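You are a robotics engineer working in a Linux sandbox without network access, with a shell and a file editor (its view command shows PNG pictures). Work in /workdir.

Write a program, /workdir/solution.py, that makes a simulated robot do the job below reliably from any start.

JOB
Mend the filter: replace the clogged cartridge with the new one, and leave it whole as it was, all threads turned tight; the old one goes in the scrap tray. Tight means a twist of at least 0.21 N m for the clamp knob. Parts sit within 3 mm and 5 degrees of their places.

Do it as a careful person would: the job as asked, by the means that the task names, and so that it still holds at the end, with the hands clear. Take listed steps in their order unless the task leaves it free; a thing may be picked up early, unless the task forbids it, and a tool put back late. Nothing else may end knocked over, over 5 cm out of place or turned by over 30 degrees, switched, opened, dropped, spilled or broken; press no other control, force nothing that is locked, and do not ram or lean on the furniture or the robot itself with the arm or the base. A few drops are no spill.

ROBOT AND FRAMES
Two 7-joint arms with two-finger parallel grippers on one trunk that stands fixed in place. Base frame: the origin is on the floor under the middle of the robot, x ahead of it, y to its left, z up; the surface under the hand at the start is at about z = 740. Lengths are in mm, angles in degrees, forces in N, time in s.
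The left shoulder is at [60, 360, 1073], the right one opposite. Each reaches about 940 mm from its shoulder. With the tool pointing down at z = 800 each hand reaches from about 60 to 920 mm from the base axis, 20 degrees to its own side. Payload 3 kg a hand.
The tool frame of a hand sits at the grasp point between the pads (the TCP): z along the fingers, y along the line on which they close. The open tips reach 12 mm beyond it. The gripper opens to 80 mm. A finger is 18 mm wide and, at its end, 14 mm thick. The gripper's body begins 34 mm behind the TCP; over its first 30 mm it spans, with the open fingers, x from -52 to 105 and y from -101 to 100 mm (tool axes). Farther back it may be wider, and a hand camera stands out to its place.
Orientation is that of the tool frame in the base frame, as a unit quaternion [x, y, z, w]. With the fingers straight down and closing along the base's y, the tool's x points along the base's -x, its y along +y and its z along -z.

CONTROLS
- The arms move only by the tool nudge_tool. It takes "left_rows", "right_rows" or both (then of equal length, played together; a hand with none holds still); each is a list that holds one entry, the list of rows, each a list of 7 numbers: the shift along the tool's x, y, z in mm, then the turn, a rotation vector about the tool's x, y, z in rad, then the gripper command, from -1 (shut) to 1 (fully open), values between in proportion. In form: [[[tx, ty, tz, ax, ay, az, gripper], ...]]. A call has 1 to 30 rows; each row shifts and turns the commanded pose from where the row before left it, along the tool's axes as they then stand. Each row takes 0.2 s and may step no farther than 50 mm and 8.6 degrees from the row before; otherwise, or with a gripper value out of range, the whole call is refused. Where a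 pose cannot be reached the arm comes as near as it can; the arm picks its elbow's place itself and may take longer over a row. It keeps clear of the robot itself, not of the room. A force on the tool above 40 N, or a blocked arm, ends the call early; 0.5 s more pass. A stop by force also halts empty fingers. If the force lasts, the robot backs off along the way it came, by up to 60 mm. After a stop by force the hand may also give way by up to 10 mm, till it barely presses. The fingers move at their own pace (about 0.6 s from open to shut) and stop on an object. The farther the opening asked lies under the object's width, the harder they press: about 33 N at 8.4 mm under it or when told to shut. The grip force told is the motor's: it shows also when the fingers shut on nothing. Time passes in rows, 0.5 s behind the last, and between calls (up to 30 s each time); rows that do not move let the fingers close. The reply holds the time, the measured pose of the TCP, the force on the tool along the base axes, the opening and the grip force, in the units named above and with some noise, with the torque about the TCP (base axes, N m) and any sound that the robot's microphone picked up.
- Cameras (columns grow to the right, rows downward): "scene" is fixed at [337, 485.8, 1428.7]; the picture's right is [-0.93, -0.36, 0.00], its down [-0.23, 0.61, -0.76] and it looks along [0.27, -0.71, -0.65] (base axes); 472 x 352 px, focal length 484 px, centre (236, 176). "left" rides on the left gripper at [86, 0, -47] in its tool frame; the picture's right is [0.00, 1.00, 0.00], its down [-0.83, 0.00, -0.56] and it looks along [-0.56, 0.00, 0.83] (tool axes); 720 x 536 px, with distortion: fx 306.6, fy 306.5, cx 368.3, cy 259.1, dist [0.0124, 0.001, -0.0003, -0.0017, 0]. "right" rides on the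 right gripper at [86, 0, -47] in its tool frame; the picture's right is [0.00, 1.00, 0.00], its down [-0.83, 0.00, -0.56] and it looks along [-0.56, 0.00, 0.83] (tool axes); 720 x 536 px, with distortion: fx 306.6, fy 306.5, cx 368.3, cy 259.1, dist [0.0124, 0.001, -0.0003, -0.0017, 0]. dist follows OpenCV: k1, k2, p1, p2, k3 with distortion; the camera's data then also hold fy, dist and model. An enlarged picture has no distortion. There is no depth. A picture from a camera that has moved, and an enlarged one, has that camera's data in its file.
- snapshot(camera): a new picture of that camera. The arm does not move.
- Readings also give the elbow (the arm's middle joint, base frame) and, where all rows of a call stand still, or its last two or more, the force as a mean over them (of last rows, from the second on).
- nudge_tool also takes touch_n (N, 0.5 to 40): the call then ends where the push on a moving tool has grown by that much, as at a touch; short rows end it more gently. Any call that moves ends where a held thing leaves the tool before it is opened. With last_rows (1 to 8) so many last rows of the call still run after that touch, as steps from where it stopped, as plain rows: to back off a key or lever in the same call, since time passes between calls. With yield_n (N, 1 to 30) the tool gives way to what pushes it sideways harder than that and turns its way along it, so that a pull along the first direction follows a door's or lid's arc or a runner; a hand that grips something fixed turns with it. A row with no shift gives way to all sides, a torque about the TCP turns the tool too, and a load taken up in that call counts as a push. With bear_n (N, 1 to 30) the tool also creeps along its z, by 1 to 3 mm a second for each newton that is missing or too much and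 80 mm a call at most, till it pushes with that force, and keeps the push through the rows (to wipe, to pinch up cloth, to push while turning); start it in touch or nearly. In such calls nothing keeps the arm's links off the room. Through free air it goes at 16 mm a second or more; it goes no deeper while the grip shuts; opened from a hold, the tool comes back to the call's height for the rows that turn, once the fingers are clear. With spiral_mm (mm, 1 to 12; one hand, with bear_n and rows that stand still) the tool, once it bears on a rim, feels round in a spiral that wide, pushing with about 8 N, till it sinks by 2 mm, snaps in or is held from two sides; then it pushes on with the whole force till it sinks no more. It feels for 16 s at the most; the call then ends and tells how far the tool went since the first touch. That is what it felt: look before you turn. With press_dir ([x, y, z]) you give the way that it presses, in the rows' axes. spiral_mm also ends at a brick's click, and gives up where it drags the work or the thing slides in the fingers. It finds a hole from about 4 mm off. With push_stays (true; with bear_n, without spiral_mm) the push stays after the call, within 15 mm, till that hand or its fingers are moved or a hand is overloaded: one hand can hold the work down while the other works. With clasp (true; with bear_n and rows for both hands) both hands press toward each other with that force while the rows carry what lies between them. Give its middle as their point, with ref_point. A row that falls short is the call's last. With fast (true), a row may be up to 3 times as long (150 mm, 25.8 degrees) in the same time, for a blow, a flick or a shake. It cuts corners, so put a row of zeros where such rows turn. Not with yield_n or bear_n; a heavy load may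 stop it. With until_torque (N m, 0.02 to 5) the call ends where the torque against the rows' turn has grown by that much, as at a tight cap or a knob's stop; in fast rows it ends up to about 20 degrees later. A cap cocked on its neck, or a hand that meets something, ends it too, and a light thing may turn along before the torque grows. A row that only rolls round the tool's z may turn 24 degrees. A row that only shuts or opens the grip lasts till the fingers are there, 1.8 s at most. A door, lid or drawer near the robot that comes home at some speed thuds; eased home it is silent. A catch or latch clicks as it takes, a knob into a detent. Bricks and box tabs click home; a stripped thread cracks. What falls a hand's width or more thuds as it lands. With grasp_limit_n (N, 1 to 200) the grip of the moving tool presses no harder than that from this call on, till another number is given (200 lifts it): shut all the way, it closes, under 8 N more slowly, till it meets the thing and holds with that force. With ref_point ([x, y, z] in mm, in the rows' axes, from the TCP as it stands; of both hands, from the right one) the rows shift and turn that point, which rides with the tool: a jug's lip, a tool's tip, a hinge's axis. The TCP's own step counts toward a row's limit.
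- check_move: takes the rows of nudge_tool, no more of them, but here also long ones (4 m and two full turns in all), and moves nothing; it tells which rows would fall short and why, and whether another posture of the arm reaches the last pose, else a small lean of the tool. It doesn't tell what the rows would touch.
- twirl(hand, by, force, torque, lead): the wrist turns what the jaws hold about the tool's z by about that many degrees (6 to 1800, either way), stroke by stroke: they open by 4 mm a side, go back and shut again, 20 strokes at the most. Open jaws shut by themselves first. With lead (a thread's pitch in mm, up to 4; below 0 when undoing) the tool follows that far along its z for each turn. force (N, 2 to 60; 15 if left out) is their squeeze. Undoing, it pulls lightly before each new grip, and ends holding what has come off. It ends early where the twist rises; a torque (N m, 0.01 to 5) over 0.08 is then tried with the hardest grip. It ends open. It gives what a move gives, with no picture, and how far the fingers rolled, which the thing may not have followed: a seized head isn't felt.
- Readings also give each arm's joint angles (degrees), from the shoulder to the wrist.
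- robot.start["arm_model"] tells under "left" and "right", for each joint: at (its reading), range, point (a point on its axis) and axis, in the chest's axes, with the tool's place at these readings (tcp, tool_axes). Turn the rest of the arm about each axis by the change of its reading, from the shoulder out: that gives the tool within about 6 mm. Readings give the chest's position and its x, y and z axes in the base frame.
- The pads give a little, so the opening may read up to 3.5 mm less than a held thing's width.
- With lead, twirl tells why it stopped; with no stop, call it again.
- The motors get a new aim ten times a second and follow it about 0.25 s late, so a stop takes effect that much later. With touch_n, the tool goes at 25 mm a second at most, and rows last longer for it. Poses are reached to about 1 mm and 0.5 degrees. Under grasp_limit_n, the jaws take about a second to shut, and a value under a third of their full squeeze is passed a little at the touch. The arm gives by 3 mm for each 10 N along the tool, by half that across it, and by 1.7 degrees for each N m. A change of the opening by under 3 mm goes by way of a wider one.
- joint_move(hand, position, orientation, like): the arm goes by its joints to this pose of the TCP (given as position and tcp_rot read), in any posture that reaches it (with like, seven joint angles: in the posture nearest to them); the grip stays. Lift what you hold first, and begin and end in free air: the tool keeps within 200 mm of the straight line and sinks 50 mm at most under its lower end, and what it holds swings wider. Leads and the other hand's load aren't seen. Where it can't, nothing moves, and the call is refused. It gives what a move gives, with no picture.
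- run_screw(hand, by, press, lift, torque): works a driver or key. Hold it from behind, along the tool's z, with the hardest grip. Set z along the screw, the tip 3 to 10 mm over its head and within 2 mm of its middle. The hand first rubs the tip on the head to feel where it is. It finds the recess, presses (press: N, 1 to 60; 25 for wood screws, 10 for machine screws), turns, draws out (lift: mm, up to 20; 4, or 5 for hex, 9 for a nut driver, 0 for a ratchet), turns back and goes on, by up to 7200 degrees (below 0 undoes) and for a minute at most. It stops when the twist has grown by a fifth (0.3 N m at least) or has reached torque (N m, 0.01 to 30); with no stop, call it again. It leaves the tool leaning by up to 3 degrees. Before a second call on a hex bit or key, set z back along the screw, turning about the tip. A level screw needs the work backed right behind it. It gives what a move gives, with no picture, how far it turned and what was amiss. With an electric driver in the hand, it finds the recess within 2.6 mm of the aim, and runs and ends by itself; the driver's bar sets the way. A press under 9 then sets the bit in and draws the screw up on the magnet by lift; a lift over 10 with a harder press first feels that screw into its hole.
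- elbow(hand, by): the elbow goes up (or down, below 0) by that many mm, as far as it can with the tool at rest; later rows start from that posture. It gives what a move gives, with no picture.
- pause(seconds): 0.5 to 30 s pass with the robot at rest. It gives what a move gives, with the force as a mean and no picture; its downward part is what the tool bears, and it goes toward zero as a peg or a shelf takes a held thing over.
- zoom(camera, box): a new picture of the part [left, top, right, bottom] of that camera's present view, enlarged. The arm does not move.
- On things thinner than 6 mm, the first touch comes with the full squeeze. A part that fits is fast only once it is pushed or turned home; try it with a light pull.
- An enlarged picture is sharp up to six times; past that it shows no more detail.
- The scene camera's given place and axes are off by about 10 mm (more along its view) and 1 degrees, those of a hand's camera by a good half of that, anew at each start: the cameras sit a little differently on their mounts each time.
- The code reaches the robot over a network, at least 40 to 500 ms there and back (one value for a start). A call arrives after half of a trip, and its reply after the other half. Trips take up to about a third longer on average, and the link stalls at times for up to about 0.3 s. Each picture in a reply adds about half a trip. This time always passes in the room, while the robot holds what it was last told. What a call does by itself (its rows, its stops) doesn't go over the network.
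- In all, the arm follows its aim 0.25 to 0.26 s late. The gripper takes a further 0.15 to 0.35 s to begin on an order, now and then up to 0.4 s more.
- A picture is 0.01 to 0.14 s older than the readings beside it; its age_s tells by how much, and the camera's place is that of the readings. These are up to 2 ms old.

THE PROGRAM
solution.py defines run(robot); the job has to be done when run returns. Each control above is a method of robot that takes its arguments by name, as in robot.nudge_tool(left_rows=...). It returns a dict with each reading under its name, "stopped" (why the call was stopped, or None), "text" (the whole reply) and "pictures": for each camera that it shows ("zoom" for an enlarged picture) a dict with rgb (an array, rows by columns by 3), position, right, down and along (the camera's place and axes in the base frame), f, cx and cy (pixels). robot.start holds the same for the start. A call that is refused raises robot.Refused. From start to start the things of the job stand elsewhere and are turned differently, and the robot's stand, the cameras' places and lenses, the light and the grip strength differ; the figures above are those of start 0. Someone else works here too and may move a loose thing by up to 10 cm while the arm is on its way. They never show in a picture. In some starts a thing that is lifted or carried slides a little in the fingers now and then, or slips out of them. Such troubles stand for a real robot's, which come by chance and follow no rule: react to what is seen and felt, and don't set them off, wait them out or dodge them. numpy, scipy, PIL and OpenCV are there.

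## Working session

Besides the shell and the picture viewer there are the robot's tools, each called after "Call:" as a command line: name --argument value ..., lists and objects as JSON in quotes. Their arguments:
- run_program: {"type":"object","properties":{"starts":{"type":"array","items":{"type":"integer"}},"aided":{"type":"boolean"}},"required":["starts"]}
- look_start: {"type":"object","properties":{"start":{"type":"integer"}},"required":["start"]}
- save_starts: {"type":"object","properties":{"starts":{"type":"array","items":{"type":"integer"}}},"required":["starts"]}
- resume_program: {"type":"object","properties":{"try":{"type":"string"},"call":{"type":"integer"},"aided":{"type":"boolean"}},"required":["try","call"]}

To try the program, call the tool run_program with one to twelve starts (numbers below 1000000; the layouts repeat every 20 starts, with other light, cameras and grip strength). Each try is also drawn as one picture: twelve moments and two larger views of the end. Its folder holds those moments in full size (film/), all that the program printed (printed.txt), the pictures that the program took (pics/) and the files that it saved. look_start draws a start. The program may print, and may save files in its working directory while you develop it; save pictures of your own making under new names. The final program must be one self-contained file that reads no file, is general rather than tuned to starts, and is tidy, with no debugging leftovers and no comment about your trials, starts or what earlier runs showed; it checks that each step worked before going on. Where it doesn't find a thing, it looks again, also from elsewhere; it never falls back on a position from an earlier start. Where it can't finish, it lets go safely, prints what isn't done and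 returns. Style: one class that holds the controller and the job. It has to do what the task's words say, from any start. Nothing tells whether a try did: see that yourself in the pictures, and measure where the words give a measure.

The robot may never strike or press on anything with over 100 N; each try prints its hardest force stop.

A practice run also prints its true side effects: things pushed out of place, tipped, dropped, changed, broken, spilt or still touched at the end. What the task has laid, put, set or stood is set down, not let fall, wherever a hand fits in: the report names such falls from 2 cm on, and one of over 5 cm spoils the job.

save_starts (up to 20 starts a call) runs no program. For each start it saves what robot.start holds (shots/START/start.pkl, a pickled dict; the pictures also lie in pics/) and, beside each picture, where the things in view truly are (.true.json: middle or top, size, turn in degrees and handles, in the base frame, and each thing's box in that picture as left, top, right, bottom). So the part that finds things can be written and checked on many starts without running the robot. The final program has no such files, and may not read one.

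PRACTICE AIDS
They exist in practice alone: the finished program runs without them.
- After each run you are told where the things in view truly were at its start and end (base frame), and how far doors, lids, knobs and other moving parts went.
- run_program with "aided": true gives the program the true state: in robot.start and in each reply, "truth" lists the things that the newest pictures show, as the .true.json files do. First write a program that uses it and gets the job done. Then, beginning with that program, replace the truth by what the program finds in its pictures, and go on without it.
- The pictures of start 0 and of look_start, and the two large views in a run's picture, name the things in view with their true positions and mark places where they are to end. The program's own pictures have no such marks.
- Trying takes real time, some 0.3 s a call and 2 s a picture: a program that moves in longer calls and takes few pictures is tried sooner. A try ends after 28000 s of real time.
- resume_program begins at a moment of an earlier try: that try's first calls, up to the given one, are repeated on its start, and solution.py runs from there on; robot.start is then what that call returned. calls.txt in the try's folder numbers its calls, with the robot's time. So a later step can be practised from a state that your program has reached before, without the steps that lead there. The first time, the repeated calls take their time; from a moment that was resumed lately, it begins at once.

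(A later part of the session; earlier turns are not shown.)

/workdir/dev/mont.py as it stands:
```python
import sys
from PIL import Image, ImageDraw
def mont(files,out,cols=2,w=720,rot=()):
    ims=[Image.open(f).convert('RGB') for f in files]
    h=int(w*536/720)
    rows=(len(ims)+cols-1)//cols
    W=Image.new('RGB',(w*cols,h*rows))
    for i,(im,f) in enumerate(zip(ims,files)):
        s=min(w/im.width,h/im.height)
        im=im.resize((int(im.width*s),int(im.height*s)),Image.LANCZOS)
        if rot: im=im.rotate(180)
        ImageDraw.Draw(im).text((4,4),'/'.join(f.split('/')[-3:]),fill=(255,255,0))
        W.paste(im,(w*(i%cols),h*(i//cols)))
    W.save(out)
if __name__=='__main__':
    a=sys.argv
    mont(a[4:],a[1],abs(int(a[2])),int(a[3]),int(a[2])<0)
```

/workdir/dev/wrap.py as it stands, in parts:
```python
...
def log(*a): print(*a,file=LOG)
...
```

```bash
cd /workdir/runs; sed -n 1,175p 018_start0/log.txt | grep -v " snap " | sed -E 's/  +/ /g; s/\[ /[/g' | cut -c1-190
```

```text
STEP survey
1 t3 W3 move<go_high<survey l [422.4 400.1 1154.1] [-0. -0.] F [-0.1 0.3 -0.1] Tz -0.01 w 80.3
2 t5 W5 move<go_high<survey r [418.8 -399.1 1147.7] [-0. -0.] F [-0.4 -0.2 0.6] Tz 0.01 w 80.3
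3 t8 W8 move<go_high<survey l [480.2 170.8 1120.1] [-0. -0.] F [0. -1.1 -0. ] Tz -0.02 w 80.3
5 t12 W14 move<go_high<survey l [558.9 60.8 1070.9] [55. 0.] F [0.1 -0.6 -0.1] Tz 0.03 w 80.3
7 t16 W21 move<go_high<survey l [500.7 130.1 1089.7] [-5. -25.] F [-0.1 0. 0.3] Tz 0.0 w 80.3
9 t20 W28 move<go_high<survey l [559. 231.4 1081.3] [-80. 15.] F [-0. 0. -0.1] Tz 0.01 w 80.3
11 t24 W35 move<go_high<survey l [618.6 120.6 1059.4] [-140. -0.] F [-0. -0. 0.] Tz 0.0 w 80.3
13 t30 W43 move<go_high<work_with l [418.6 399. 1147. ] [0. 0.] F [-0.1 0.4 0.1] Tz 0.0 w 80.3
14 t33 W46 move<go_high<survey r [479.4 -168.4 1120.4] [-0. -0.] F [0.5 0.7 0.4] Tz 0.03 w 80.3
16 t37 W51 move<go_high<survey r [560.9 -60.8 1070.1] [-55. -0.] F [0.3 0.3 0.1] Tz -0.02 w 80.3
18 t41 W58 move<go_high<survey r [500.7 -130.2 1090.4] [5. -25.] F [0.1 -0. -0.2] Tz -0.01 w 80.3
20 t46 W64 move<go_high<survey r [560.9 -231.7 1080.5] [80. 15.] F [0. -0.3 -0.3] Tz 0.0 w 80.3
22 t50 W69 move<go_high<survey r [619.8 -119.8 1060.6] [140. -0.] F [0.2 0.2 -0.2] Tz 0.01 w 80.3
 match base old plate hood knob 0.09 0.21 NO [2.6 -1.8 740. ]
 match base old plate hood knob strict 0.78 0.86 OK [636.1 -98.8 740. ]
 locate base True [636.1 -98.8 740. ] ERR [0.1 0.2 0. ] tilt 0
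 match new 0.0 0.62 NO [0.1 -0.4 740. ]
 match new strict 0.87 0.99 OK [589.6 100.7 740. ]
 locate new True [589.6 100.7 740. ] ERR [-0.4 -0.3 0. ] tilt 0
 tray True [565. -250. 740.] ERR [0. 5. 0.] tilt 0
STEP remove knob
24 t63 W92 move<go_high<hold_base r [422.2 -402. 1150.2] [0. 0.] F [-0.2 -0.1 0.2] Tz 0.0 w 80.3
25 check ['right_rows'] every row is in reach
26 t69 W97 move<hold_base<unscrew r [635.4 -157.7 1063.9] [-91. -82.] F [0.8 -0.3 -0.3] Tz -0.03 w 80.3
27 t76 W104 move<feel<hold_base r [636.3 -155.7 918.8] [-90. -82.] F [-0.2 0. 0. ] Tz 0.01 w 80.3
28 t79 W108 move<feel<hold_base r [636.9 -156.7 864.7] [-91. -82.] F [-0.1 -0.1 -0.1] Tz 0.0 w 80.3
 match base old plate hood knob 0.7 0.95 OK [635.7 -99. 740. ]
 locate base True [635.7 -99. 740. ] ERR [-0.3 -0. 0. ] tilt 0
30 t84 W114 move<feel<hold_base r [636. -127.8 813.8] [-91. -82.] F [0.1 0. 0. ] Tz 0.05 w 80.3
31 t86 W116 move<feel<hold_base r [635.1 -122.3 810.2] [-91. -82.] F [0.8 0.9 1.1] Tz -0.03 w 80.3 stopped in row 4 (right hand): TOUCH; the 
MISHAP something is in the right hand's way
RECOVER set() ['old', 'plate', 'hood', 'knob']
32 t88 W119 let_go<recover<recover l [419.1 399.2 1147.3] [0. 0.] F [0.1 -0.1 -0.1] Tz -0.02 w 80.3
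33 t90 W120 jaws<free_base<let_go r [635.2 -122.3 810.3] [-90. -82.] F [-0.3 0.5 1.1] Tz -0.02 w 80.3
34 t93 W123 move<free_base<let_go r [636.7 -156.7 863.5] [-91. -82.] F [0.1 0.2 -0.1] Tz 0.02 w 80.3
35 t96 W126 move<free_base<let_go r [634.2 -157.5 1063.6] [-91. -82.] F [0.1 0.1 0.6] Tz -0.01 w 80.3
36 t101 W131 move<go_high<free_base r [420.4 -400. 1147.4] [-0. 0.] F [-0.2 -0.1 -0.3] Tz 0.0 w 80.3
STEP remove knob
37 check ['left_rows'] every row is in reach
38 t106 W136 move<hold_base<unscrew l [645.1 -42.5 1064.2] [82. -82.] F [0.4 -0.6 0.1] Tz -0.01 w 80.3
39 t113 W143 move<feel<hold_base l [643.9 -43.3 918.2] [82. -82.] F [0.2 0. 0.5] Tz 0.03 w 80.3
40 t117 W147 move<feel<hold_base l [643.1 -43.2 864.9] [82. -82.] F [-0. 0.1 -0.2] Tz 0.02 w 80.3
 match base old plate hood knob 0.68 0.88 OK [636.7 -100.3 740. ]
 locate base True [636.7 -100.3 740. ] ERR [0.7 -1.3 0. ] tilt 0
42 t122 W154 move<feel<hold_base l [640. -73.6 816.6] [82. -82.] F [-0. 0. -0.3] Tz -0.01 w 80.3
43 t125 W158 move<feel<hold_base l [638. -94.3 794.9] [82. -82.] F [0.2 -0.1 0.2] Tz 0.04 w 80.3
44 t127 W159 move<settle<hold_base l [637.4 -92.7 795. ] [82. -82.] F [0.1 0. 0.1] Tz 0.02 w 80.3
45 t128 W161 move<settle<hold_base l [638.3 -92.3 794.7] [82. -82.] F [-0. -0.2 -0. ] Tz 0.02 w 80.3
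46 t131 W165 jaws<grip<hold_base l [638.6 -92.3 794.8] [81. -82.] F [-1.5 -0. 0.6] Tz -0.04 w 65.3
47 t136 W179 move<travel<reach_knob r [635.4 -101.2 1147.2] [129. -0.] F [0.1 0.2 0.4] Tz -0.02 w 40.1
48 t138 W187 move<travel<reach_knob r [635.9 -105.8 938. ] [129. -0.] F [0.1 0.2 -0.5] Tz 0.01 w 40.1
49 t140 W191 move<reach_knob<unscrew r [635.9 -105.8 938.1] [129. -0.] F [-0.1 0.3 0.2] Tz 0.03 w 40.1
 match base old plate hood knob 0.74 0.98 OK [637.7 -98.1 740. ]
 locate base True [637.7 -98.1 740. ] ERR [-0.3 0.9 0. ] tilt 0
51 t147 W216 move<reach_knob<unscrew r [637.5 -100.4 936.8] [-51. 0.] F [-0.5 0.1 0.1] Tz -0.01 w 40.1
 match base old plate hood knob 0.62 0.96 OK [637.9 -98.9 740. ]
 locate base True [637.9 -98.9 740. ] ERR [-0.1 0.1 0. ] tilt 0
53 t150 W225 move<settle<reach_knob r [637.3 -99.5 935.8] [-51. 0.] F [-0.3 0.1 -0.1] Tz 0.0 w 40.1
54 t152 W229 move<settle<reach_knob r [637.9 -98.1 936.7] [-51. 0.] F [0.1 0.2 0. ] Tz 0.02 w 40.1
55 t155 W240 move<feel<reach_knob r [637.8 -97.8 904.1] [-51. 0.] F [-0.2 -0.3 0.1] Tz 0.0 w 40.1
56 t157 W245 move<settle<reach_knob r [637. -98.1 905.7] [-51. 0.] F [0.1 -0. -0. ] Tz 0.0 w 40.1
57 t158 W250 move<settle<reach_knob r [637.7 -98.9 907. ] [-51. 0.] F [0.2 0.2 0.1] Tz -0.01 w 40.1
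58 t160 W254 move<settle<reach_knob r [638.5 -97.6 907.1] [-51. 0.] F [-0.3 0.1 0. ] Tz -0.02 w 40.1
59 t162 W259 move<settle<reach_knob r [637.7 -98.9 907.3] [-51. 0.] F [0. 0.4 0.1] Tz 0.0 w 40.1
60 t164 W264 move<settle<reach_knob r [637.7 -98.9 907.2] [-51. 0.] F [0. 0.2 -0.2] Tz -0.01 w 40.1
61 t165 W268 jaws<grip<reach_knob r [637.7 -98.8 907.2] [-51. 0.] F [0.2 -0.1 -0.2] Tz -0.06 w 31.9
62 t168 W283 unscrew<remove r [637.7 -98.9 907.9] [-171. -0.] F [-1.9 1.4 -0.8] Tz 0.0 w 31.9
63 t173 W305 regrip<unscrew<remove r [638. -98.7 908.6] [-51. 0.] F [-0.9 -0.3 -0.2] Tz 0.0 w 31.5
64 t176 W326 unscrew<remove r [637. -98.4 909.2] [-171. -0.] F [-1.6 -0.8 -1.8] Tz 0.0 w 31.5
65 t181 W351 regrip<unscrew<remove r [638.3 -99.2 910.1] [-51. 0.] F [-1.6 -0.5 0.3] Tz 0.0 w 31.5
66 t185 W369 unscrew<remove r [637. -98.8 911. ] [-170. -0.] F [-2.4 1. -0.2] Tz 0.01 w 32.0
67 t189 W390 regrip<unscrew<remove r [637.9 -98.8 911.8] [-51. 0.] F [-1.9 0.2 0. ] Tz 0.01 w 32.0
68 t192 W408 unscrew<remove r [637.9 -98.2 912.4] [-170. 0.] F [-2.6 -0.4 2.1] Tz 0.01 w 32.0
69 t194 W414 move<knob_caught<unscrew r [638. -98.5 912.4] [-170. 0.] F [-2.3 0. 0.2] Tz 0.04 w 32.0 stopped in row 3 (right hand): TOUCH; the 
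70 t196 W421 move<knob_caught<unscrew r [638.2 -98.8 912.6] [-170. 0.] F [-4.2 0.2 2.5] Tz 0.05 w 32.0
71 t201 W444 regrip<unscrew<remove r [638. -99. 910.2] [-51. 0.] F [0.1 0. 0.3] Tz 0.0 w 31.8
72 t205 W461 unscrew<remove r [637.3 -98.9 910.9] [-171. -0.] F [1.5 0.2 -4.9] Tz -0.02 w 31.8
73 t210 W481 regrip<unscrew<remove r [637.7 -99. 912.2] [-51. 0.] F [-0.3 1. 0.4] Tz 0.0 w 31.7
74 t213 W499 unscrew<remove r [637.2 -99.1 912.7] [-170. -0.] F [0.1 0.8 0.3] Tz 0.05 w 31.7
75 t218 W518 regrip<unscrew<remove r [638. -99.3 912.9] [-51. -0.] F [0.9 0. 0. ] Tz -0.01 w 31.8
76 t222 W536 unscrew<remove r [637.2 -99.5 913.7] [-170. -0.] F [-0.1 0.9 -1.8] Tz -0.03 w 31.8
77 t227 W555 regrip<unscrew<remove r [639.1 -100. 914.8] [-51. 0.] F [0.8 -1.5 0.1] Tz -0.02 w 31.5
78 t230 W572 unscrew<remove r [636.5 -98.4 915.4] [-171. -0.] F [-2.3 -2.5 4.2] Tz 0.0 w 31.5
79 t232 W580 move<knob_caught<unscrew r [636.5 -99. 915.2] [-171. -0.] F [-1.4 0.3 0.6] Tz 0.03 w 31.5 stopped in row 6 (right hand): TOUCH; the 
80 t234 W587 move<knob_caught<unscrew r [636.4 -99. 915.2] [-171. -0.] F [-1.5 -0.2 2.3] Tz -0.03 w 31.5
81 t239 W606 regrip<unscrew<remove r [637.9 -99. 913.6] [-51. 0.] F [0.5 -0.2 0.4] Tz -0.01 w 31.8
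82 t242 W623 unscrew<remove r [637.9 -98.8 914.4] [-170. 0.] F [1.1 -0.9 -0.7] Tz 0.01 w 31.9
83 t244 W631 move<knob_caught<unscrew r [637.9 -98.9 914.3] [-171. -0.] F [0.2 -0.9 0. ] Tz -0.02 w 31.9 stopped in row 4 (right hand): TOUCH; the 
84 t245 W639 move<knob_caught<unscrew r [637.9 -98.9 914.3] [-171. -0.] F [-0.3 -0.3 2.3] Tz -0.02 w 31.9
85 t250 W660 regrip<unscrew<remove r [637.4 -98.2 914. ] [-51. -0.] F [0.4 -0.2 -0.7] Tz 0.0 w 32.2
86 t253 W674 unscrew<remove r [637.9 -98.7 914.1] [-170. -0.] F [2.6 0.8 2.6] Tz -0.01 w 32.2
87 t255 W681 move<knob_caught<unscrew r [637.8 -99. 914.9] [-171. -0.] F [1.2 1. -0.1] Tz 0.01 w 32.2 stopped in row 4 (right hand): TOUCH; the 
88 t257 W687 move<knob_caught<unscrew r [637.4 -98.9 914.4] [-171. -1.] F [2.5 1.1 0.2] Tz 0.0 w 32.2
89 t262 W704 regrip<unscrew<remove r [637.8 -99.2 913.3] [-51. 0.] F [-1.1 -0.1 0.1] Tz -0.02 w 32.1
90 t265 W723 unscrew<remove r [637.3 -98.4 913.6] [-170. 0.] F [-0.4 -1.2 2.2] Tz -0.02 w 32.1
91 t267 W734 move<knob_caught<unscrew r [637.6 -98.4 917.6] [-170. -0.] F [0.1 0.1 -0.1] Tz -0.03 w 32.1
92 t269 W742 move<knob_caught<unscrew r [637. -99.3 913.7] [-170. -0.] F [-0.3 0.8 -0.2] Tz -0.01 w 32.1
93 t271 W748 jaws<leave_knob<unscrew r [637. -99.3 913.7] [-170. -0.] F [-0.4 0.3 0. ] Tz -0.05 w 39.8
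94 t273 W754 move<leave_knob<unscrew r [636.7 -98.5 944.3] [-170. -0.] F [0.1 -0.1 -0. ] Tz 0.01 w 39.8
 match base old plate hood 0.79 0.9 OK [637.2 -98.3 740. ]
 locate base True [637.2 -98.3 740. ] ERR [-0.8 0.7 0. ] tilt 0
 match knob 0.72 0.84 OK [636.9 -98.7 888.9]
 on_rod knob True [636.9 -98.7 889. ] ERR [-1.1 0.3 0. ] tilt 0
96 t276 W765 move<go_high<free_base r [633.4 -97.1 1057.2] [-170. -0.] F [-0.4 0.1 0.6] Tz 0.0 w 39.8
97 t283 W787 move<go_high<free_base r [420.4 -398.1 1153.4] [0. -0.] F [-0.4 -0.3 0.1] Tz 0.01 w 39.8
98 t285 W791 jaws<free_base<leave_knob l [638.8 -91.7 794.6] [81. -82.] F [0.3 -0.1 -0.2] Tz -0.02 w 79.4
99 t288 W794 move<free_base<leave_knob l [645.3 -42.8 867.3] [81. -82.] F [-0.2 0.1 0.2] Tz 0.01 w 79.4
100 t291 W797 move<free_base<leave_knob l [646.6 -42.8 1066.4] [81. -82.] F [0. -0.2 0. ] Tz -0.02 w 79.4
101 t296 W802 move<go_high<free_base l [421. 398.7 1150.8] [-0. -0.] F [-0.1 0.6 -0. ] Tz -0.01 w 79.4
102 t299 W806 move<travel<take r [634.7 -95.8 1150.8] [-6. -0.] F [0.2 0.7 0.3] Tz 0.04 w 50.8
103 t302 W808 move<travel<take r [637.2 -97.1 934.2] [-6. -0.] F [0.3 -0.1 -0.6] Tz -0.02 w 50.8
 match base old plate hood knob 0.79 0.88 OK [637.9 -98.6 740. ]
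 locate knob True [637.6 -99.1 889. ] ERR [-0.4 -0.1 0. ] tilt 0
105 t304 W813 move<take<remove r [638.6 -98. 935.2] [-6. -0.] F [-0.4 -0. -0.1] Tz -0.02 w 50.8
106 t307 W815 move<feel<take r [636.3 -99.5 912.3] [-6. -0.] F [-0.2 0. -0.1] Tz 0.02 w 50.8
 match knob 0.46 0.84 OK [637.7 -99.4 889. ]
108 t310 W819 move<settle<take r [638.2 -99.8 912.4] [-6. -0.] F [-0.2 0.1 -0.1] Tz -0.03 w 50.8
109 t311 W821 move<settle<take r [637.9 -98.8 912.4] [-6. -0.] F [-0. 0.3 -0. ] Tz 0.0 w 50.8
110 t313 W823 move<settle<take r [637.8 -98.8 912.4] [-6. -0.] F [0.1 0.2 0.3] Tz -0.01 w 50.8
111 t315 W825 move<settle<take r [637.8 -98.8 912.3] [-6. -0.] F [-0.2 -0.1 0.4] Tz 0.0 w 50.8
112 t316 W827 move<settle<take r [637.8 -98.8 912.4] [-6. -0.] F [0.1 0.1 0.1] Tz 0.01 w 50.8
113 t318 W830 jaws<grip<take r [637.1 -99.1 913. ] [-6. -0.] F [0.1 0.1 -0.1] Tz -0.01 w 31.5
114 t321 W835 move<take<remove r [637.6 -99.9 919.4] [-6. -0.] F [0.1 -0.1 -0.4] Tz -0.02 w 31.5
115 t323 W838 move<take<remove r [636.8 -98.5 948.5] [-6. -0.] F [-0.1 -0.1 -0.1] Tz -0.01 w 31.5
 match knob 0.79 1.0 OK [638.1 -98.9 924.6]
 load knob [-1.4 -0.2 23.9] ERR [1.1 0.1 -0.4] tilt 0
117 t327 W849 move<travel<lower r [574.3 4.7 950.1] [-54. 0.] F [-0.1 0.5 -0.2] Tz -0.02 w 31.5
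118 t334 W862 move<lower<put r [574. 4.7 802. ] [-55. 0.] F [0.7 0.3 0. ] Tz -0.01 w 31.5
119 t337 W866 move<lower<put r [574.5 4.5 771.4] [-55. 0.] F [0.2 -0. -0.6] Tz 0.0 w 31.5
120 t340 W870 move<lower<put r [575.2 4.4 763.8] [-55. 0.] F [0.2 0.4 -0.1] Tz -0.02 w 31.5 stopped in row 9 (right hand): TOUCH; the 
 match knob 0.59 1.0 OK [575.7 3.2 739.7]
 load knob [-1.2 -0.2 24.1] ERR [-0.3 -0.8 -0.3] tilt 0
122 t342 W874 jaws<release<put r [574.2 4.3 763.8] [-55. 0.] F [0.1 0.2 -0.1] Tz 0.01 w 48.8
123 t346 W879 move<release<put r [573.7 4.2 935.9] [-55. 0.] F [0.1 0. 0.3] Tz 0.01 w 48.8
 match knob 0.77 1.0 OK [574.4 3.7 740. ]
 locate knob True [574.4 3.7 740. ] ERR [0.4 -0.3 0. ] tilt 0
STEP remove hood
125 t350 W884 move<travel<take r [636.4 -99.5 937.2] [-6. -0.] F [-0.1 0. -0.2] Tz 0.01 w 74.6
 match base old plate hood 0.82 1.0 OK [637.9 -98.9 740. ]
 locate hood True [637.9 -98.9 795. ] ERR [-0.1 0.1 0. ] tilt 0
127 t353 W888 move<take<remove r [636.3 -99.4 937.2] [-6. -0.] F [0.1 -0.3 0.3] Tz -0.01 w 74.6
128 t357 W895 move<feel<take r [637.3 -99.4 867.4] [-6. -0.] F [0.2 0.1 0.1] Tz -0.02 w 74.6
 match hood 0.73 1.0 OK [638.1 -98.8 795. ]
130 t360 W899 move<settle<take r [637.3 -99.4 867.5] [-6. -0.] F [0.2 0.2 -0.3] Tz 0.01 w 74.6
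131 t361 W901 move<settle<take r [638.3 -97.9 867.6] [-6. -0.] F [0.3 -0.1 0.1] Tz 0.0 w 74.6
132 t363 W903 move<settle<take r [637.7 -98.2 868.8] [-6. -0.] F [-0.1 0.2 -0.1] Tz 0.0 w 74.6
133 t365 W905 move<settle<take r [637.9 -99.1 868.6] [-6. -0.] F [0.1 -0.1 -0.1] Tz 0.03 w 74.6
134 t367 W908 jaws<grip<take r [637.9 -98.9 868.6] [-6. 0.] F [-0.4 0.1 1.2] Tz 0.01 w 57.8
135 t370 W915 move<take<remove r [638.5 -99.6 876.4] [-6. 0.] F [-0.9 0.6 -1.7] Tz -0.01 w 57.8
136 t373 W921 move<take<remove r [639.5 -98.5 996.5] [-6. 0.] F [-0.4 0.1 -1.5] Tz -0.01 w 57.8
 match hood 0.91 1.0 OK [640. -98.7 922.3]
```

```bash
cd /workdir/runs && cat > ../dev/lg.sh <<'E'
# usage: lg.sh run from to [width]
awk -v a=$2 -v b=$3 '/^[0-9]+ /{n=$1} n>=a && n<=b' /workdir/runs/$1/log.txt | grep -v " snap " | sed -E 's/  +/ /g; s/\[ /[/g; s/stopped in row/row/; s/\((left|right) hand\)//; s/TOUCH.*/TOUCH/; s/move<//; s/ W[0-9]+//' | cut -c1-${4:-170}
E
sh ../dev/lg.sh 018_start0 166 182; echo; sh ../dev/lg.sh 018_start8 25 46 220; echo;  sh ../dev/lg.sh 018_start8 140 160; echo; sh ../dev/lg.sh 018_start8 188 206
```

```text
 match plate 0.93 1.0 OK [514.1 -100.3 740. ]
 locate plate True [514.1 -100.3 740. ] ERR [0.1 -0.3 0. ] tilt 0
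STEP scrap
167 t448 travel<take r [637.4 -98.2 935.2] [-5. 0.] F [0.5 -0.1 0.2] Tz 0.0 w 58.1
 match base old 0.77 1.0 OK [637.2 -98. 740. ]
 locate old True [637.2 -98. 795. ] ERR [0.2 -0. 0. ] tilt 0
169 t450 take<fetch r [635.8 -97.5 935.3] [-5. 0.] F [-0.1 0.1 -0.1] Tz 0.02 w 58.1
170 t455 feel<take r [637.7 -98.6 860.6] [-5. 0.] F [-0.1 0.4 1.6] Tz 0.02 w 58.1 row 18 : TOUCH
MISHAP something is in the right hand's way
RECOVER set() ['old']
171 t458 let_go<recover<recover r [637.7 -98.4 860.6] [-5. 0.] F [0.1 0.1 0. ] Tz -0.03 w 58.1
172 t461 let_go<recover r [637. -97.9 936.5] [-5. 0.] F [-0.3 0.4 0. ] Tz -0.02 w 58.1
STEP scrap
173 t462 travel<take r [637. -97.9 936.4] [-5. 0.] F [-0.3 0.5 -0. ] Tz -0.01 w 58.1
 match base old 0.78 1.0 OK [637.2 -98.2 740. ]
 locate old True [637.2 -98.2 795. ] ERR [0.2 -0.2 0. ] tilt 0
175 t465 take<fetch r [637.1 -98.9 936.3] [-5. 0.] F [0.2 0. -0.1] Tz 0.0 w 58.1
176 t470 feel<take r [637.5 -99.2 861.6] [-5. 0.] F [0.1 0.3 -0.1] Tz 0.02 w 58.1
 match old 0.8 1.0 OK [637.2 -98. 795. ]
178 t472 settle<take r [637.4 -97.9 861.9] [-5. 0.] F [-0.4 0.1 0.4] Tz 0.01 w 58.1
179 t474 jaws<grip<take r [637.4 -98. 861.8] [-5. 0.] F [-0.1 0. 0.2] Tz -0.01 w 40.6
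180 t477 take<fetch r [636.8 -97.9 870.1] [-5. 0.] F [0.1 -0.2 0. ] Tz -0.02 w 40.6
181 t480 take<fetch r [637.7 -97.6 990.5] [-5. 0.] F [-0.2 -0.2 0. ] Tz 0.01 w 40.6
 match old 0.8 1.0 OK [638.2 -97.9 923.5]
 load old [-0.5 -0.1 67. ] ERR [0.2 0.1 -0.5] tilt 0

25 check ['right_rows'] every row is in reach
26 t60 hold_base<unscrew r [628.6 230.8 1063.5] [-70. -82.] F [0.6 0.8 0.2] Tz -0.01 w 80.2
27 t66 feel<hold_base r [631.5 231.4 919.6] [-70. -82.] F [0.3 -0.6 0.2] Tz 0.03 w 80.2
28 t70 feel<hold_base r [630. 233. 864.4] [-70. -82.] F [0.1 -0.1 -0. ] Tz -0.01 w 80.2
 match base old plate hood knob 0.72 0.88 OK [611.5 286.7 740. ]
 locate base True [611.5 286.7 740. ] ERR [-0.5 0.7 0. ] tilt 0
30 t74 feel<hold_base r [620.2 261.6 814.1] [-70. -82.] F [-0. -0.2 0.1] Tz -0.01 w 80.2
31 t76 feel<hold_base r [612.3 276.1 796.3] [-71. -82.] F [0.8 0.5 -0.4] Tz 0.0 w 80.2 right hand out of reach, approached as far as the arm can: row 10 (row 10: joint 2 at its 
MISHAP the right hand can't reach
RECOVER set() ['old', 'plate', 'hood', 'knob']
32 t79 let_go<recover<recover l [419.9 401.9 1146.6] [-0. 0.] F [-0. -0.1 0.2] Tz -0.02 w 79.8
33 t80 jaws<free_base<let_go r [612.3 276.1 796.4] [-71. -82.] F [0.1 0.1 0. ] Tz 0.02 w 80.2
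34 t83 free_base<let_go r [630.1 231.7 864.1] [-71. -82.] F [0.3 -0.5 -0.1] Tz -0.01 w 80.2
35 t86 free_base<let_go r [627.6 233. 1064.6] [-71. -82.] F [0.1 -0.4 0.2] Tz -0.03 w 80.2
36 t90 go_high<free_base r [418.2 -400.5 1151.4] [-0. -0.] F [-0.3 -0.5 -0.1] Tz -0.04 w 80.2
STEP remove knob
37 check ['right_rows'] every row is in reach
38 t95 hold_base<unscrew r [616.9 229.7 1063.5] [-86. -82.] F [0.3 0.3 0.2] Tz 0.01 w 80.2
39 t102 feel<hold_base r [615.8 230.3 918.6] [-86. -82.] F [0.4 0. 0.7] Tz -0.02 w 80.2
40 t105 feel<hold_base r [616. 231.3 865.7] [-86. -82.] F [-0.2 -0.1 0.1] Tz 0.01 w 80.2
 match base old plate hood knob 0.74 0.91 OK [611.5 286.5 740. ]
 locate base True [611.5 286.5 740. ] ERR [-0.5 0.5 0. ] tilt 0
42 t109 feel<hold_base r [613.5 260.9 815.1] [-86. -82.] F [-0. 0.3 0.1] Tz 0.02 w 80.2
43 t112 feel<hold_base r [613.4 279.7 795.9] [-86. -82.] F [-0.3 -0.1 0.1] Tz -0.01 w 80.2
44 t114 settle<hold_base r [611.8 278.9 794.2] [-86. -82.] F [0.2 -0.1 0.1] Tz -0.01 w 80.2
45 t115 jaws<grip<hold_base r [611.9 278.9 794.2] [-86. -82.] F [0.3 -0. 0.2] Tz 0.01 w 64.8
46 t118 travel<reach_knob l [614.2 284.4 1147.8] [8. 0.] F [0.4 -0.3 0.3] Tz -0.04 w 39.9

140 t359 take<remove l [609.2 286.8 937.7] [7. -0.] F [0. -0. -0.2] Tz -0.05 w 35.5
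141 t363 feel<take l [609.5 287.7 872.8] [7. -0.] F [0.2 -0.1 -0. ] Tz 0.0 w 35.5
 match plate 0.83 1.0 OK [608.7 286.9 855. ]
143 t365 settle<take l [609.1 286.5 874.5] [7. -0.] F [-0.2 0.1 -0.1] Tz 0.01 w 35.5
144 t366 jaws<grip<take l [609.1 286.5 874.7] [7. -0.] F [0.2 0. 0.4] Tz 0.02 w 17.6
145 t368 take<remove l [608.3 286.1 882.4] [7. -0.] F [1.3 0.4 -0.8] Tz -0.02 w 17.6
146 t370 take<remove l [608.4 287. 944.5] [7. -0.] F [-0.3 -0. 0.2] Tz -0.02 w 0.0 row 8 : the held thing left the tool; the commanded pose is now the 
MISHAP the left hand was stopped: row 8 : the held thing left the tool; the commanded pose is now the measured one
RECOVER {'plate'} ['old']
147 t373 let_go<recover<recover l [608.4 287. 944.5] [7. -0.] F [-0.1 0.2 0.1] Tz -0.01 w 0.0
148 t374 jaws<release<let_go l [608.4 286.9 944.5] [7. -0.] F [0. -0.1 -0.1] Tz 0.02 w 33.9
149 t375 release<let_go l [608.9 286.6 936.1] [7. -0.] F [-0.1 -0. -0.5] Tz -0.01 w 33.9
150 t377 travel<recover l [609.5 286.2 937.3] [7. -0.] F [0.2 -0.2 -0.1] Tz -0.02 w 33.9
 match base old 0.74 1.0 OK [608.6 287.2 740. ]
 locate base True [608.6 287.2 740. ] ERR [-1.4 0.2 0. ] tilt 0
 match plate 0.72 1.0 OK [609.1 286.9 854.8]
 on_rod plate True [609.1 286.9 855. ] ERR [-0.9 0.9 0. ] tilt 0
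STEP remove plate
152 t378 go_high<work_with r [420.8 -400.2 1149.5] [-0. -0.] F [-0.2 0.3 -0. ] Tz -0.01 w 80.0
153 t380 travel<take l [610.5 286.3 937.3] [8. -0.] F [-0.1 0.2 -0.1] Tz 0.0 w 36.1
 match base old plate 0.75 1.0 OK [608.6 287. 740. ]
 locate plate True [609.1 286.7 855. ] ERR [-0.9 0.7 0. ] tilt 0
155 t382 take<remove l [610.5 286.3 937.3] [8. -0.] F [0.3 -0.1 -0.4] Tz 0.01 w 36.1
156 t386 feel<take l [610.1 286.7 875.4] [8. -0.] F [0.3 0.1 -0.1] Tz 0.0 w 36.1
 match plate 0.85 1.0 OK [608.9 286.6 855. ]
158 t388 settle<take l [608.9 286.1 875.6] [8. -0.] F [-0. -0.2 -0.1] Tz -0.01 w 36.1
159 t389 jaws<grip<take l [608.9 286.1 875.5] [8. -0.] F [0. 0.1 0.1] Tz 0.0 w 17.2
160 t391 take<remove l [608. 286. 882.9] [8. -0.] F [0.4 -0.3 -0.6] Tz -0.01 w 17.2

188 t458 release<put l [565.7 -155.7 936.3] [-0. -0.] F [-0.1 0.2 0.3] Tz -0.02 w 56.8
 match old 0.85 0.94 OK [566.6 -154.8 744. ]
 locate old True [566.6 -154.8 744. ] ERR [-0.4 0.2 0. ] tilt 0
STEP mount new
190 t461 travel<take l [522.6 56.5 936.3] [-3. -0.] F [0.1 0.7 -0.2] Tz -0.01 w 58.5
 match new 0.89 0.94 OK [522.6 57.4 740. ]
 locate new True [522.6 57.4 740. ] ERR [-1.4 0.4 0. ] tilt 0
192 t463 take<fetch l [522.4 56.5 937.1] [-3. -0.] F [0.4 -0.1 -0.2] Tz -0.02 w 58.5
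193 t469 feel<take l [522.3 56.9 807.2] [-3. -0.] F [0.2 0. -0.2] Tz 0.0 w 58.5
 match new 0.85 1.0 OK [522.6 57.4 740. ]
195 t471 settle<take l [522.9 57.7 807.4] [-3. -0.] F [-0.1 0.1 0.2] Tz 0.02 w 58.5
196 t473 jaws<grip<take l [523. 57.7 807.4] [-3. -0.] F [-0.1 0.1 0.2] Tz 0.0 w 39.6
197 t477 take<fetch l [522.6 56.7 993.1] [-3. -0.] F [0. 0.1 0.1] Tz -0.02 w 39.6
 match new 0.79 1.0 OK [522.7 57.3 925.5]
 load new [-0.2 0.3 67.6] ERR [-1.3 0.3 -0.5] tilt 0
199 t480 travel<thread_on l [570.3 190.4 995.1] [3. -0.] F [0. 1.2 -0.4] Tz -0.03 w 0.0 heard: thud row 9 : the held thing left the tool; the commanded pose is now the 
MISHAP the left hand was stopped: row 9 : the held thing left the tool; the commanded pose is now the measured one
RECOVER {'new'} []
200 t482 let_go<recover<recover l [570. 188.5 995.2] [3. -0.] F [0.1 0.1 -0.1] Tz 0.0 w 0.0
201 t484 jaws<release<let_go l [570. 188.5 995.2] [3. -0.] F [0.2 -0.1 0. ] Tz 0.01 w 56.5
202 t486 release<let_go l [568.7 188.3 936.8] [3. -0.] F [0.1 0.1 0. ] Tz 0.01 w 56.5
203 t488 go_high<search l [567.6 187.3 1061.4] [3. -0.] F [-0.3 0.1 0.4] Tz -0.01 w 56.5
204 t490 go_high<search l [478.1 167.7 1122. ] [-0. 0.] F [-0.6 -0.3 -0.1] Tz 0.0 w 56.5
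 match new 0.2 0.0 NO [569.8 189.5 740. ]
 locate new False [570. 188.5 740. ] ERR [-61. -32.5 4. ] tilt 90
206 t493 go_high<search l [559.4 59.8 1068.1] [55. -0.] F [0.1 -0.7 -0.2] Tz 0.03 w 56.5
```

```bash
cd /workdir/runs && sh ../dev/lg.sh 018_start13 86 102; echo; sh ../dev/lg.sh 018_start13 138 170; echo; sh ../dev/lg.sh 018_start16 222 262; sh ../dev/lg.sh 018_start16 330 338
```

```text
86 t225 jaws<grip<take r [552.5 -65.7 912.8] [0. 0.] F [0.2 -0. 0. ] Tz 0.02 w 31.9
87 t227 take<remove r [552.3 -66.5 919.7] [0. 0.] F [-0.3 0. 0.2] Tz 0.01 w 31.9
88 t228 take<remove r [552. -66.2 947.9] [0. 0.] F [0.1 0.1 -0.2] Tz 0.01 w 31.9
 match knob 0.81 0.88 OK [552.8 -66.7 923.3]
 load knob [-0.7 -0.6 24.6] ERR [0.8 -0.7 -0.7] tilt 0
90 t235 travel<lower r [485.9 36.3 949.2] [163. 0.] F [-0.4 0.1 -0.3] Tz 0.03 w 31.9
91 t242 lower<put r [485.1 37.2 802.1] [163. 0.] F [-0.2 0. 0. ] Tz -0.02 w 31.9
92 t244 lower<put r [485.9 37.4 772.7] [163. 0.] F [-0.2 -0.2 -0.4] Tz 0.02 w 31.9
93 t247 lower<put r [485.8 37.5 763.9] [163. 0.] F [-0.1 0.3 -1.1] Tz 0.02 w 31.9 row 8 : TOUCH
 match knob 0.84 1.0 OK [485.4 37.9 739.9]
 load knob [-0.5 -0.1 24. ] ERR [0.4 -0.1 -0.1] tilt 1
95 t249 jaws<release<put r [485.8 37.5 763.9] [163. 0.] F [-0.1 -0. 0.1] Tz 0.0 w 48.7
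96 t253 release<put r [485.4 37.8 936.4] [163. 0.] F [-0.1 -0.2 0.2] Tz 0.0 w 48.7
 match knob 0.79 0.12 NO [485.3 38.2 740. ]
 locate knob False [485.4 37.9 740. ] ERR [-0.6 -0.1 0. ] tilt 0
MISHAP the knob isn't where it was
RECOVER {'knob'} ['old', 'plate', 'hood']
98 t256 let_go<recover<recover r [485.4 37.8 936.3] [163. 0.] F [-0. 0.1 -0.2] Tz 0.01 w 48.7
99 t257 let_go<recover r [485.6 37.5 937.2] [163. 0.] F [-0.2 0.2 0.3] Tz 0.02 w 48.7
100 t259 go_high<search r [485. 37.6 1060.2] [163. 0.] F [-0.3 -0.1 0.8] Tz 0.0 w 48.7
101 t265 go_high<search r [479.1 -170.3 1117.8] [-0. 0.] F [-0.2 -0.1 0.1] Tz 0.0 w 48.7
 match knob 0.76 0.94 OK [484.9 37.7 740. ]
 locate knob True [484.9 37.7 740. ] ERR [-1.1 -0.3 0. ] tilt 0
STEP remove knob
STEP remove hood

 match plate 0.94 1.0 OK [499.9 260.3 740. ]
 locate plate True [499.9 260.3 740. ] ERR [-0.1 0.3 0. ] tilt 0
STEP scrap
139 t347 travel<take r [553.2 -66.3 937.6] [1. 0.] F [-0. -1. 0.5] Tz -0.01 w 58.2
 match base old 0.83 0.98 OK [552.6 -65.7 740. ]
 locate old True [552.6 -65.7 795. ] ERR [-0.4 -0.7 0. ] tilt 0
141 t349 take<fetch r [553.2 -66. 937.6] [1. 0.] F [-0.1 -0.3 -0.1] Tz 0.01 w 58.2
142 t353 feel<take r [552.5 -65. 861.4] [1. 0.] F [0.3 0.2 -0.1] Tz -0.03 w 58.2
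 match old 0.88 0.93 OK [552.5 -65.5 795. ]
144 t355 jaws<grip<take r [552.5 -65. 861.4] [1. 0.] F [0.2 0.3 -0. ] Tz 0.0 w 40.2
145 t357 take<fetch r [552.3 -65.7 868.9] [1. 0.] F [-0.1 0.2 -0.2] Tz 0.02 w 40.2
146 t361 take<fetch r [551.6 -65.5 991.8] [1. 0.] F [-0.2 0.1 -0.1] Tz -0.02 w 40.2
 match old 0.8 0.94 OK [552.8 -66.1 924.8]
 load old [-1. -0.9 67. ] ERR [-0.2 -0.1 -0.2] tilt 0
148 t364 travel<scrap r [515.2 -203.8 990.9] [4. 0.] F [-0.4 -0.5 -0.2] Tz 0.0 w 40.2
 match old 0.82 0.5 NO [516.3 -203.7 924. ]
MISHAP the old doesn't sit in the fingers as it should
RECOVER {'old'} []
150 t367 let_go<recover<recover r [515.2 -203.7 990.9] [4. 0.] F [-0.1 -0.2 -0.3] Tz -0.02 w 40.2
151 t369 travel<lower r [514.6 -204.2 991.8] [4. 0.] F [0.1 -0.1 -0.3] Tz -0.02 w 40.2
152 t372 travel<lower r [454.7 -26.1 990.3] [25. -0.] F [-0.1 0.2 -0.2] Tz 0.02 w 40.2
153 t379 lower<let_go r [454.7 -26.7 844.2] [25. -0.] F [0.7 -0.2 -0.9] Tz 0.01 w 40.2
154 t381 lower<let_go r [454.7 -27.2 815. ] [25. -0.] F [-0. 0.1 -0.2] Tz -0.01 w 40.2
155 t383 lower<let_go r [455.3 -27.4 806.8] [25. -0.] F [-0.9 0.3 0.7] Tz 0.0 w 40.0 row 8 : TOUCH
156 t385 jaws<release<let_go r [455.3 -27.4 806.8] [25. -0.] F [0.1 -0.1 0.2] Tz -0.01 w 56.2
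157 t388 release<let_go r [455. -28. 936.2] [25. -0.] F [-0.3 -0.1 -0.1] Tz 0.0 w 56.2
158 t390 go_high<search r [453.3 -27.8 1059.9] [25. -0.] F [-0.2 0.1 0.4] Tz -0.01 w 56.2
159 t392 go_high<search r [480. -170.6 1119. ] [0. 0.] F [0. -1. 0.6] Tz -0.03 w 56.2
 match old 0.92 0.88 OK [455.8 -27.8 740. ]
 locate old True [455.8 -27.8 740. ] ERR [-0.2 0.2 0. ] tilt 0
STEP scrap
161 t394 travel<take r [455.4 -28.1 1119. ] [25. 0.] F [0.2 0.7 -0.1] Tz 0.01 w 58.2
162 t397 travel<take r [455.9 -27.7 936. ] [25. 0.] F [0.4 0.5 -0.6] Tz 0.0 w 58.2
 match old 0.9 0.88 OK [456.2 -27.8 740. ]
 locate old True [456.2 -27.8 740. ] ERR [0.2 0.2 0. ] tilt 0
164 t398 take<fetch r [455.9 -27.7 936. ] [25. 0.] F [-0.2 -0.1 -0.2] Tz 0.01 w 58.2
165 t405 feel<take r [455.2 -27.5 806.9] [25. 0.] F [0.3 0. 0.1] Tz 0.0 w 58.2
 match old 0.13 0.0 NO [454.6 -27.8 740. ]
MISHAP the old isn't between the fingers
RECOVER set() []
167 t408 let_go<recover<recover r [455.2 -27.5 807. ] [25. 0.] F [0.1 0.1 0. ] Tz 0.01 w 58.2
168 t412 let_go<recover r [456. -27.9 936.2] [25. 0.] F [-0. -0. -0.1] Tz 0.01 w 58.2
STEP scrap
169 t413 travel<take r [456.8 -28.4 936.1] [25. 0.] F [0.3 0.4 0.1] Tz 0.0 w 58.2
 match old 0.04 0.0 NO [457.1 -20.6 740. ]
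 match old strict 0.89 0.94 OK [434.3 49.5 740. ]
 locate old True [434.3 49.5 740. ] ERR [-0.7 -0.5 0. ] tilt 0

222 t511 thread_on<mount l [544.2 150.4 919.8] [7. -0.] F [0.5 0.1 -0.9] Tz 0.01 w 17.2
 match plate 0.68 1.0 OK [543.6 151. 899.1]
 load plate [0.5 0.7 20.7] ERR [1.6 1. 0.1] tilt 0
 match base new 0.89 1.0 OK [544.2 151.1 740. ]
 locate base True [544.2 151.1 740. ] ERR [0.2 0.1 0. ] tilt 0
224 t513 settle<thread_on l [544.8 151.2 919.4] [7. -0.] F [0.1 -0.1 -0.8] Tz -0.01 w 17.2
225 t514 settle<thread_on l [544.3 150.4 918.8] [7. -0.] F [0.1 -0.4 -0.7] Tz 0.01 w 17.2
226 t516 settle<thread_on l [545.2 149.2 919.6] [7. -0.] F [0.3 0.1 -1. ] Tz 0.0 w 17.2
227 t517 settle<thread_on l [545.3 149.3 919.6] [7. -0.] F [-0.1 0. -0.8] Tz 0.04 w 17.2
228 t519 settle<thread_on l [544.8 151.3 918.8] [7. -0.] F [-0.2 -0.3 -0.7] Tz 0.02 w 17.2
229 t521 thread_on<mount l [544.2 151.1 913.2] [7. 0.] F [1.2 -0.1 -0.9] Tz 0.0 w 17.2 row 7 : TOUCH
230 t523 thread_on<mount l [544.2 151.2 919.8] [7. -0.] F [-0.2 0.1 -0.8] Tz -0.03 w 17.2
 match plate 0.83 1.0 OK [543.3 151.4 899.5]
 load plate [0.9 0.3 20.3] ERR [1.3 0.4 0.5] tilt 0
 match base new 0.89 1.0 OK [543.9 151. 740. ]
 locate base True [543.9 151. 740. ] ERR [0.9 0. 0. ] tilt 0
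232 t525 settle<thread_on l [544.1 151.2 919.8] [7. -0.] F [-0.4 0.1 -0.3] Tz 0.0 w 17.2
233 t526 settle<thread_on l [544.1 151.2 919.8] [7. -0.] F [0.4 0.2 -1. ] Tz 0.01 w 17.2
234 t528 settle<thread_on l [544.1 151.2 919.8] [7. -0.] F [0.1 0.4 -0.7] Tz 0.02 w 17.2
235 t530 settle<thread_on l [543.1 150.1 920.3] [7. -0.] F [-0.4 -0.3 -0.8] Tz 0.0 w 17.2
236 t531 settle<thread_on l [543.4 150.4 919.8] [7. 0.] F [-0.3 -0. -0.8] Tz 0.0 w 17.2
237 t535 thread_on<mount l [544.7 151. 898.3] [7. 0.] F [0.5 0.5 -0.1] Tz -0.04 w 17.2 row 16 : TOUCH
238 t538 thread_on<mount l [544.1 150.8 920. ] [7. -0.] F [-0.3 -0.1 -0.8] Tz -0.02 w 17.2
 match plate 0.76 1.0 OK [543.3 151. 899.8]
 load plate [0.7 0.3 20.2] ERR [1.3 0. 0.8] tilt 0
 match base new 0.89 1.0 OK [543.6 151. 740. ]
 locate base True [543.6 151. 740. ] ERR [0.6 -0. 0. ] tilt 0
240 t540 settle<thread_on l [544.8 150. 919.9] [7. -0.] F [-0.4 -0.1 -0.7] Tz 0.0 w 17.2
241 t542 settle<thread_on l [545.5 152. 919.1] [7. -0.] F [0. -0. -0.9] Tz 0.01 w 17.2
242 t543 settle<thread_on l [545.5 150.4 919. ] [7. -0.] F [0.1 0.1 -0.9] Tz -0.02 w 17.2
243 t544 settle<thread_on l [545.5 150.4 919. ] [7. -0.] F [0.2 0.1 -0.8] Tz 0.03 w 17.2
244 t546 settle<thread_on l [545.5 150.4 919. ] [7. -0.] F [-0.1 0. -0.5] Tz 0.02 w 17.2
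245 t550 thread_on<mount l [545.8 151.3 898.6] [7. -0.] F [0.1 0. -0.4] Tz 0.01 w 17.2 row 16 : TOUCH
246 t553 thread_on<mount l [545.4 150.9 918.8] [7. -0.] F [0.1 -0.1 -0.6] Tz -0.02 w 17.2
 match plate 0.72 1.0 OK [544.7 151.2 898.3]
 load plate [0.6 0.4 20.5] ERR [1.7 0.2 0.3] tilt 0
 match base new 0.88 1.0 OK [544.4 150.9 740. ]
 locate base True [544.4 150.9 740. ] ERR [1.4 -0.1 0. ] tilt 0
248 t555 settle<thread_on l [545.4 150.9 918.8] [7. -0.] F [0.4 -0. -1. ] Tz -0.03 w 17.2
249 t556 settle<thread_on l [544.5 152.3 918.9] [7. -0.] F [-0.1 -0.2 -0.8] Tz -0.01 w 17.2
250 t558 settle<thread_on l [545.3 151.7 919.5] [7. -0.] F [-0.2 0. -0.5] Tz -0.02 w 17.2
251 t559 settle<thread_on l [544.5 150.9 919.4] [7. -0.] F [-0.2 0.1 -0.8] Tz 0.01 w 17.2
252 t561 settle<thread_on l [544.7 151.9 918.8] [7. -0.] F [-0. -0.1 -0.7] Tz 0.02 w 17.2
253 t563 thread_on<mount l [545.3 152.1 913.6] [7. -0.] F [-0.4 -0.1 -0.5] Tz -0.01 w 17.2 row 6 : TOUCH
254 t564 thread_on<mount l [544.5 152.6 920.1] [7. -0.] F [-0.2 -0.2 -0.9] Tz -0.03 w 17.2
 match plate 0.75 1.0 OK [544. 152.9 899.8]
 load plate [0.4 0.4 20.3] ERR [2. 0.9 0.8] tilt 0
 match base new 0.88 1.0 OK [544.4 151.2 740. ]
 locate base True [544.4 151.2 740. ] ERR [1.4 0.2 0. ] tilt 0
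256 t567 settle<thread_on l [545.2 150.4 920. ] [7. -0.] F [0.1 0. -0.6] Tz -0.02 w 17.2
257 t568 settle<thread_on l [544.5 149.8 919.8] [7. -0.] F [0.1 -0.1 -1.1] Tz 0.0 w 17.2
258 t570 settle<thread_on l [545.2 149.1 919.4] [7. -0.] F [0.2 -0.2 -0.7] Tz 0.04 w 17.2
259 t571 settle<thread_on l [545.2 150.6 919.2] [7. -0.] F [-0.3 0. -0.6] Tz 0.02 w 17.2
260 t572 settle<thread_on l [544.3 150.1 920. ] [7. -0.] F [-0.2 -0.3 -0.6] Tz 0.02 w 17.2
261 t576 thread_on<mount l [546. 149.6 898.7] [7. -0.] F [-0.5 1.8 -0.3] Tz -0.01 w 17.2 row 15 : TOUCH
262 t579 thread_on<mount l [545.9 149.5 919.9] [7. -0.] F [0.4 0.1 -0.6] Tz 0.01 w 17.2
330 t714 release<mount l [545.3 150.4 936.8] [7. 0.] F [-0.2 0.1 0.5] Tz -0.02 w 33.2
 match base new 0.78 0.94 OK [544.4 150.2 740. ]
 locate base True [544.4 150.2 740. ] ERR [0.4 0.2 0. ] tilt 0
 match plate 0.79 1.0 OK [544. 149.9 855.6]
 on_rod plate True [544. 149.9 855. ] ERR [-0. -0.1 0. ] tilt 0
STEP mount hood
332 t717 travel<take l [664.8 112.6 936.8] [23. -0.] F [0.8 -0.2 0.1] Tz 0.01 w 74.8
 match hood 0.89 1.0 OK [663.6 111.2 740. ]
 locate hood True [663.6 111.2 740. ] ERR [0.6 0.2 0. ] tilt 0
334 t719 take<fetch l [665.1 112.1 935.8] [23. -0.] F [0.1 -0.3 -0.1] Tz 0.0 w 74.8
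335 t725 feel<take l [663.2 111.6 811.2] [23. -0.] F [-0.3 -0.2 -0.3] Tz 0.01 w 74.8
 match hood 0.18 0.0 NO [665.8 108.5 740. ]
MISHAP the hood isn't between the fingers
RECOVER set() ['new', 'plate']
337 t728 let_go<recover<recover l [663.2 111.6 811.2] [23. -0.] F [-0. -0. -0.] Tz 0.02 w 74.8
338 t732 let_go<recover l [664.2 111.9 937.8] [23. -0.] F [-0.3 0.1 -0. ] Tz 0.05 w 74.8
STEP mount hood
```

```bash
cd /workdir/runs && ls 018_start13/pics | sed -n '1,12p' | tr '\n' ' '; cd ../dev; python3 mont.py m.png 3 640 ../runs/018_start13/pics/{097,149,147}_right.png ../runs/018_start8/pics/{205,207,209}_left.png
```

```text
000_left.json 000_left.png 000_right.json 000_right.png 000_scene.json 000_scene.png 005_left.json 005_left.png 008_left.json 008_left.png 010_left.json 010_left.png Traceback (most recent call last):
  File "/workdir/dev/mont.py", line 17, in <module>
    mont(a[4:],a[1],abs(int(a[2])),int(a[3]),int(a[2])<0)
    ~~~~^^^^^^^^^^^^^^^^^^^^^^^^^^^^^^^^^^^^^^^^^^^^^^^^^
  File "/workdir/dev/mont.py", line 4, in mont
    ims=[Image.open(f).convert('RGB') for f in files]
         ~~~~~~~~~~^^^
    fp = builtins.open(filename, "rb")
FileNotFoundError: [Errno 2] No such file or directory: '../runs/018_start13/pics/097_right.png'
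```

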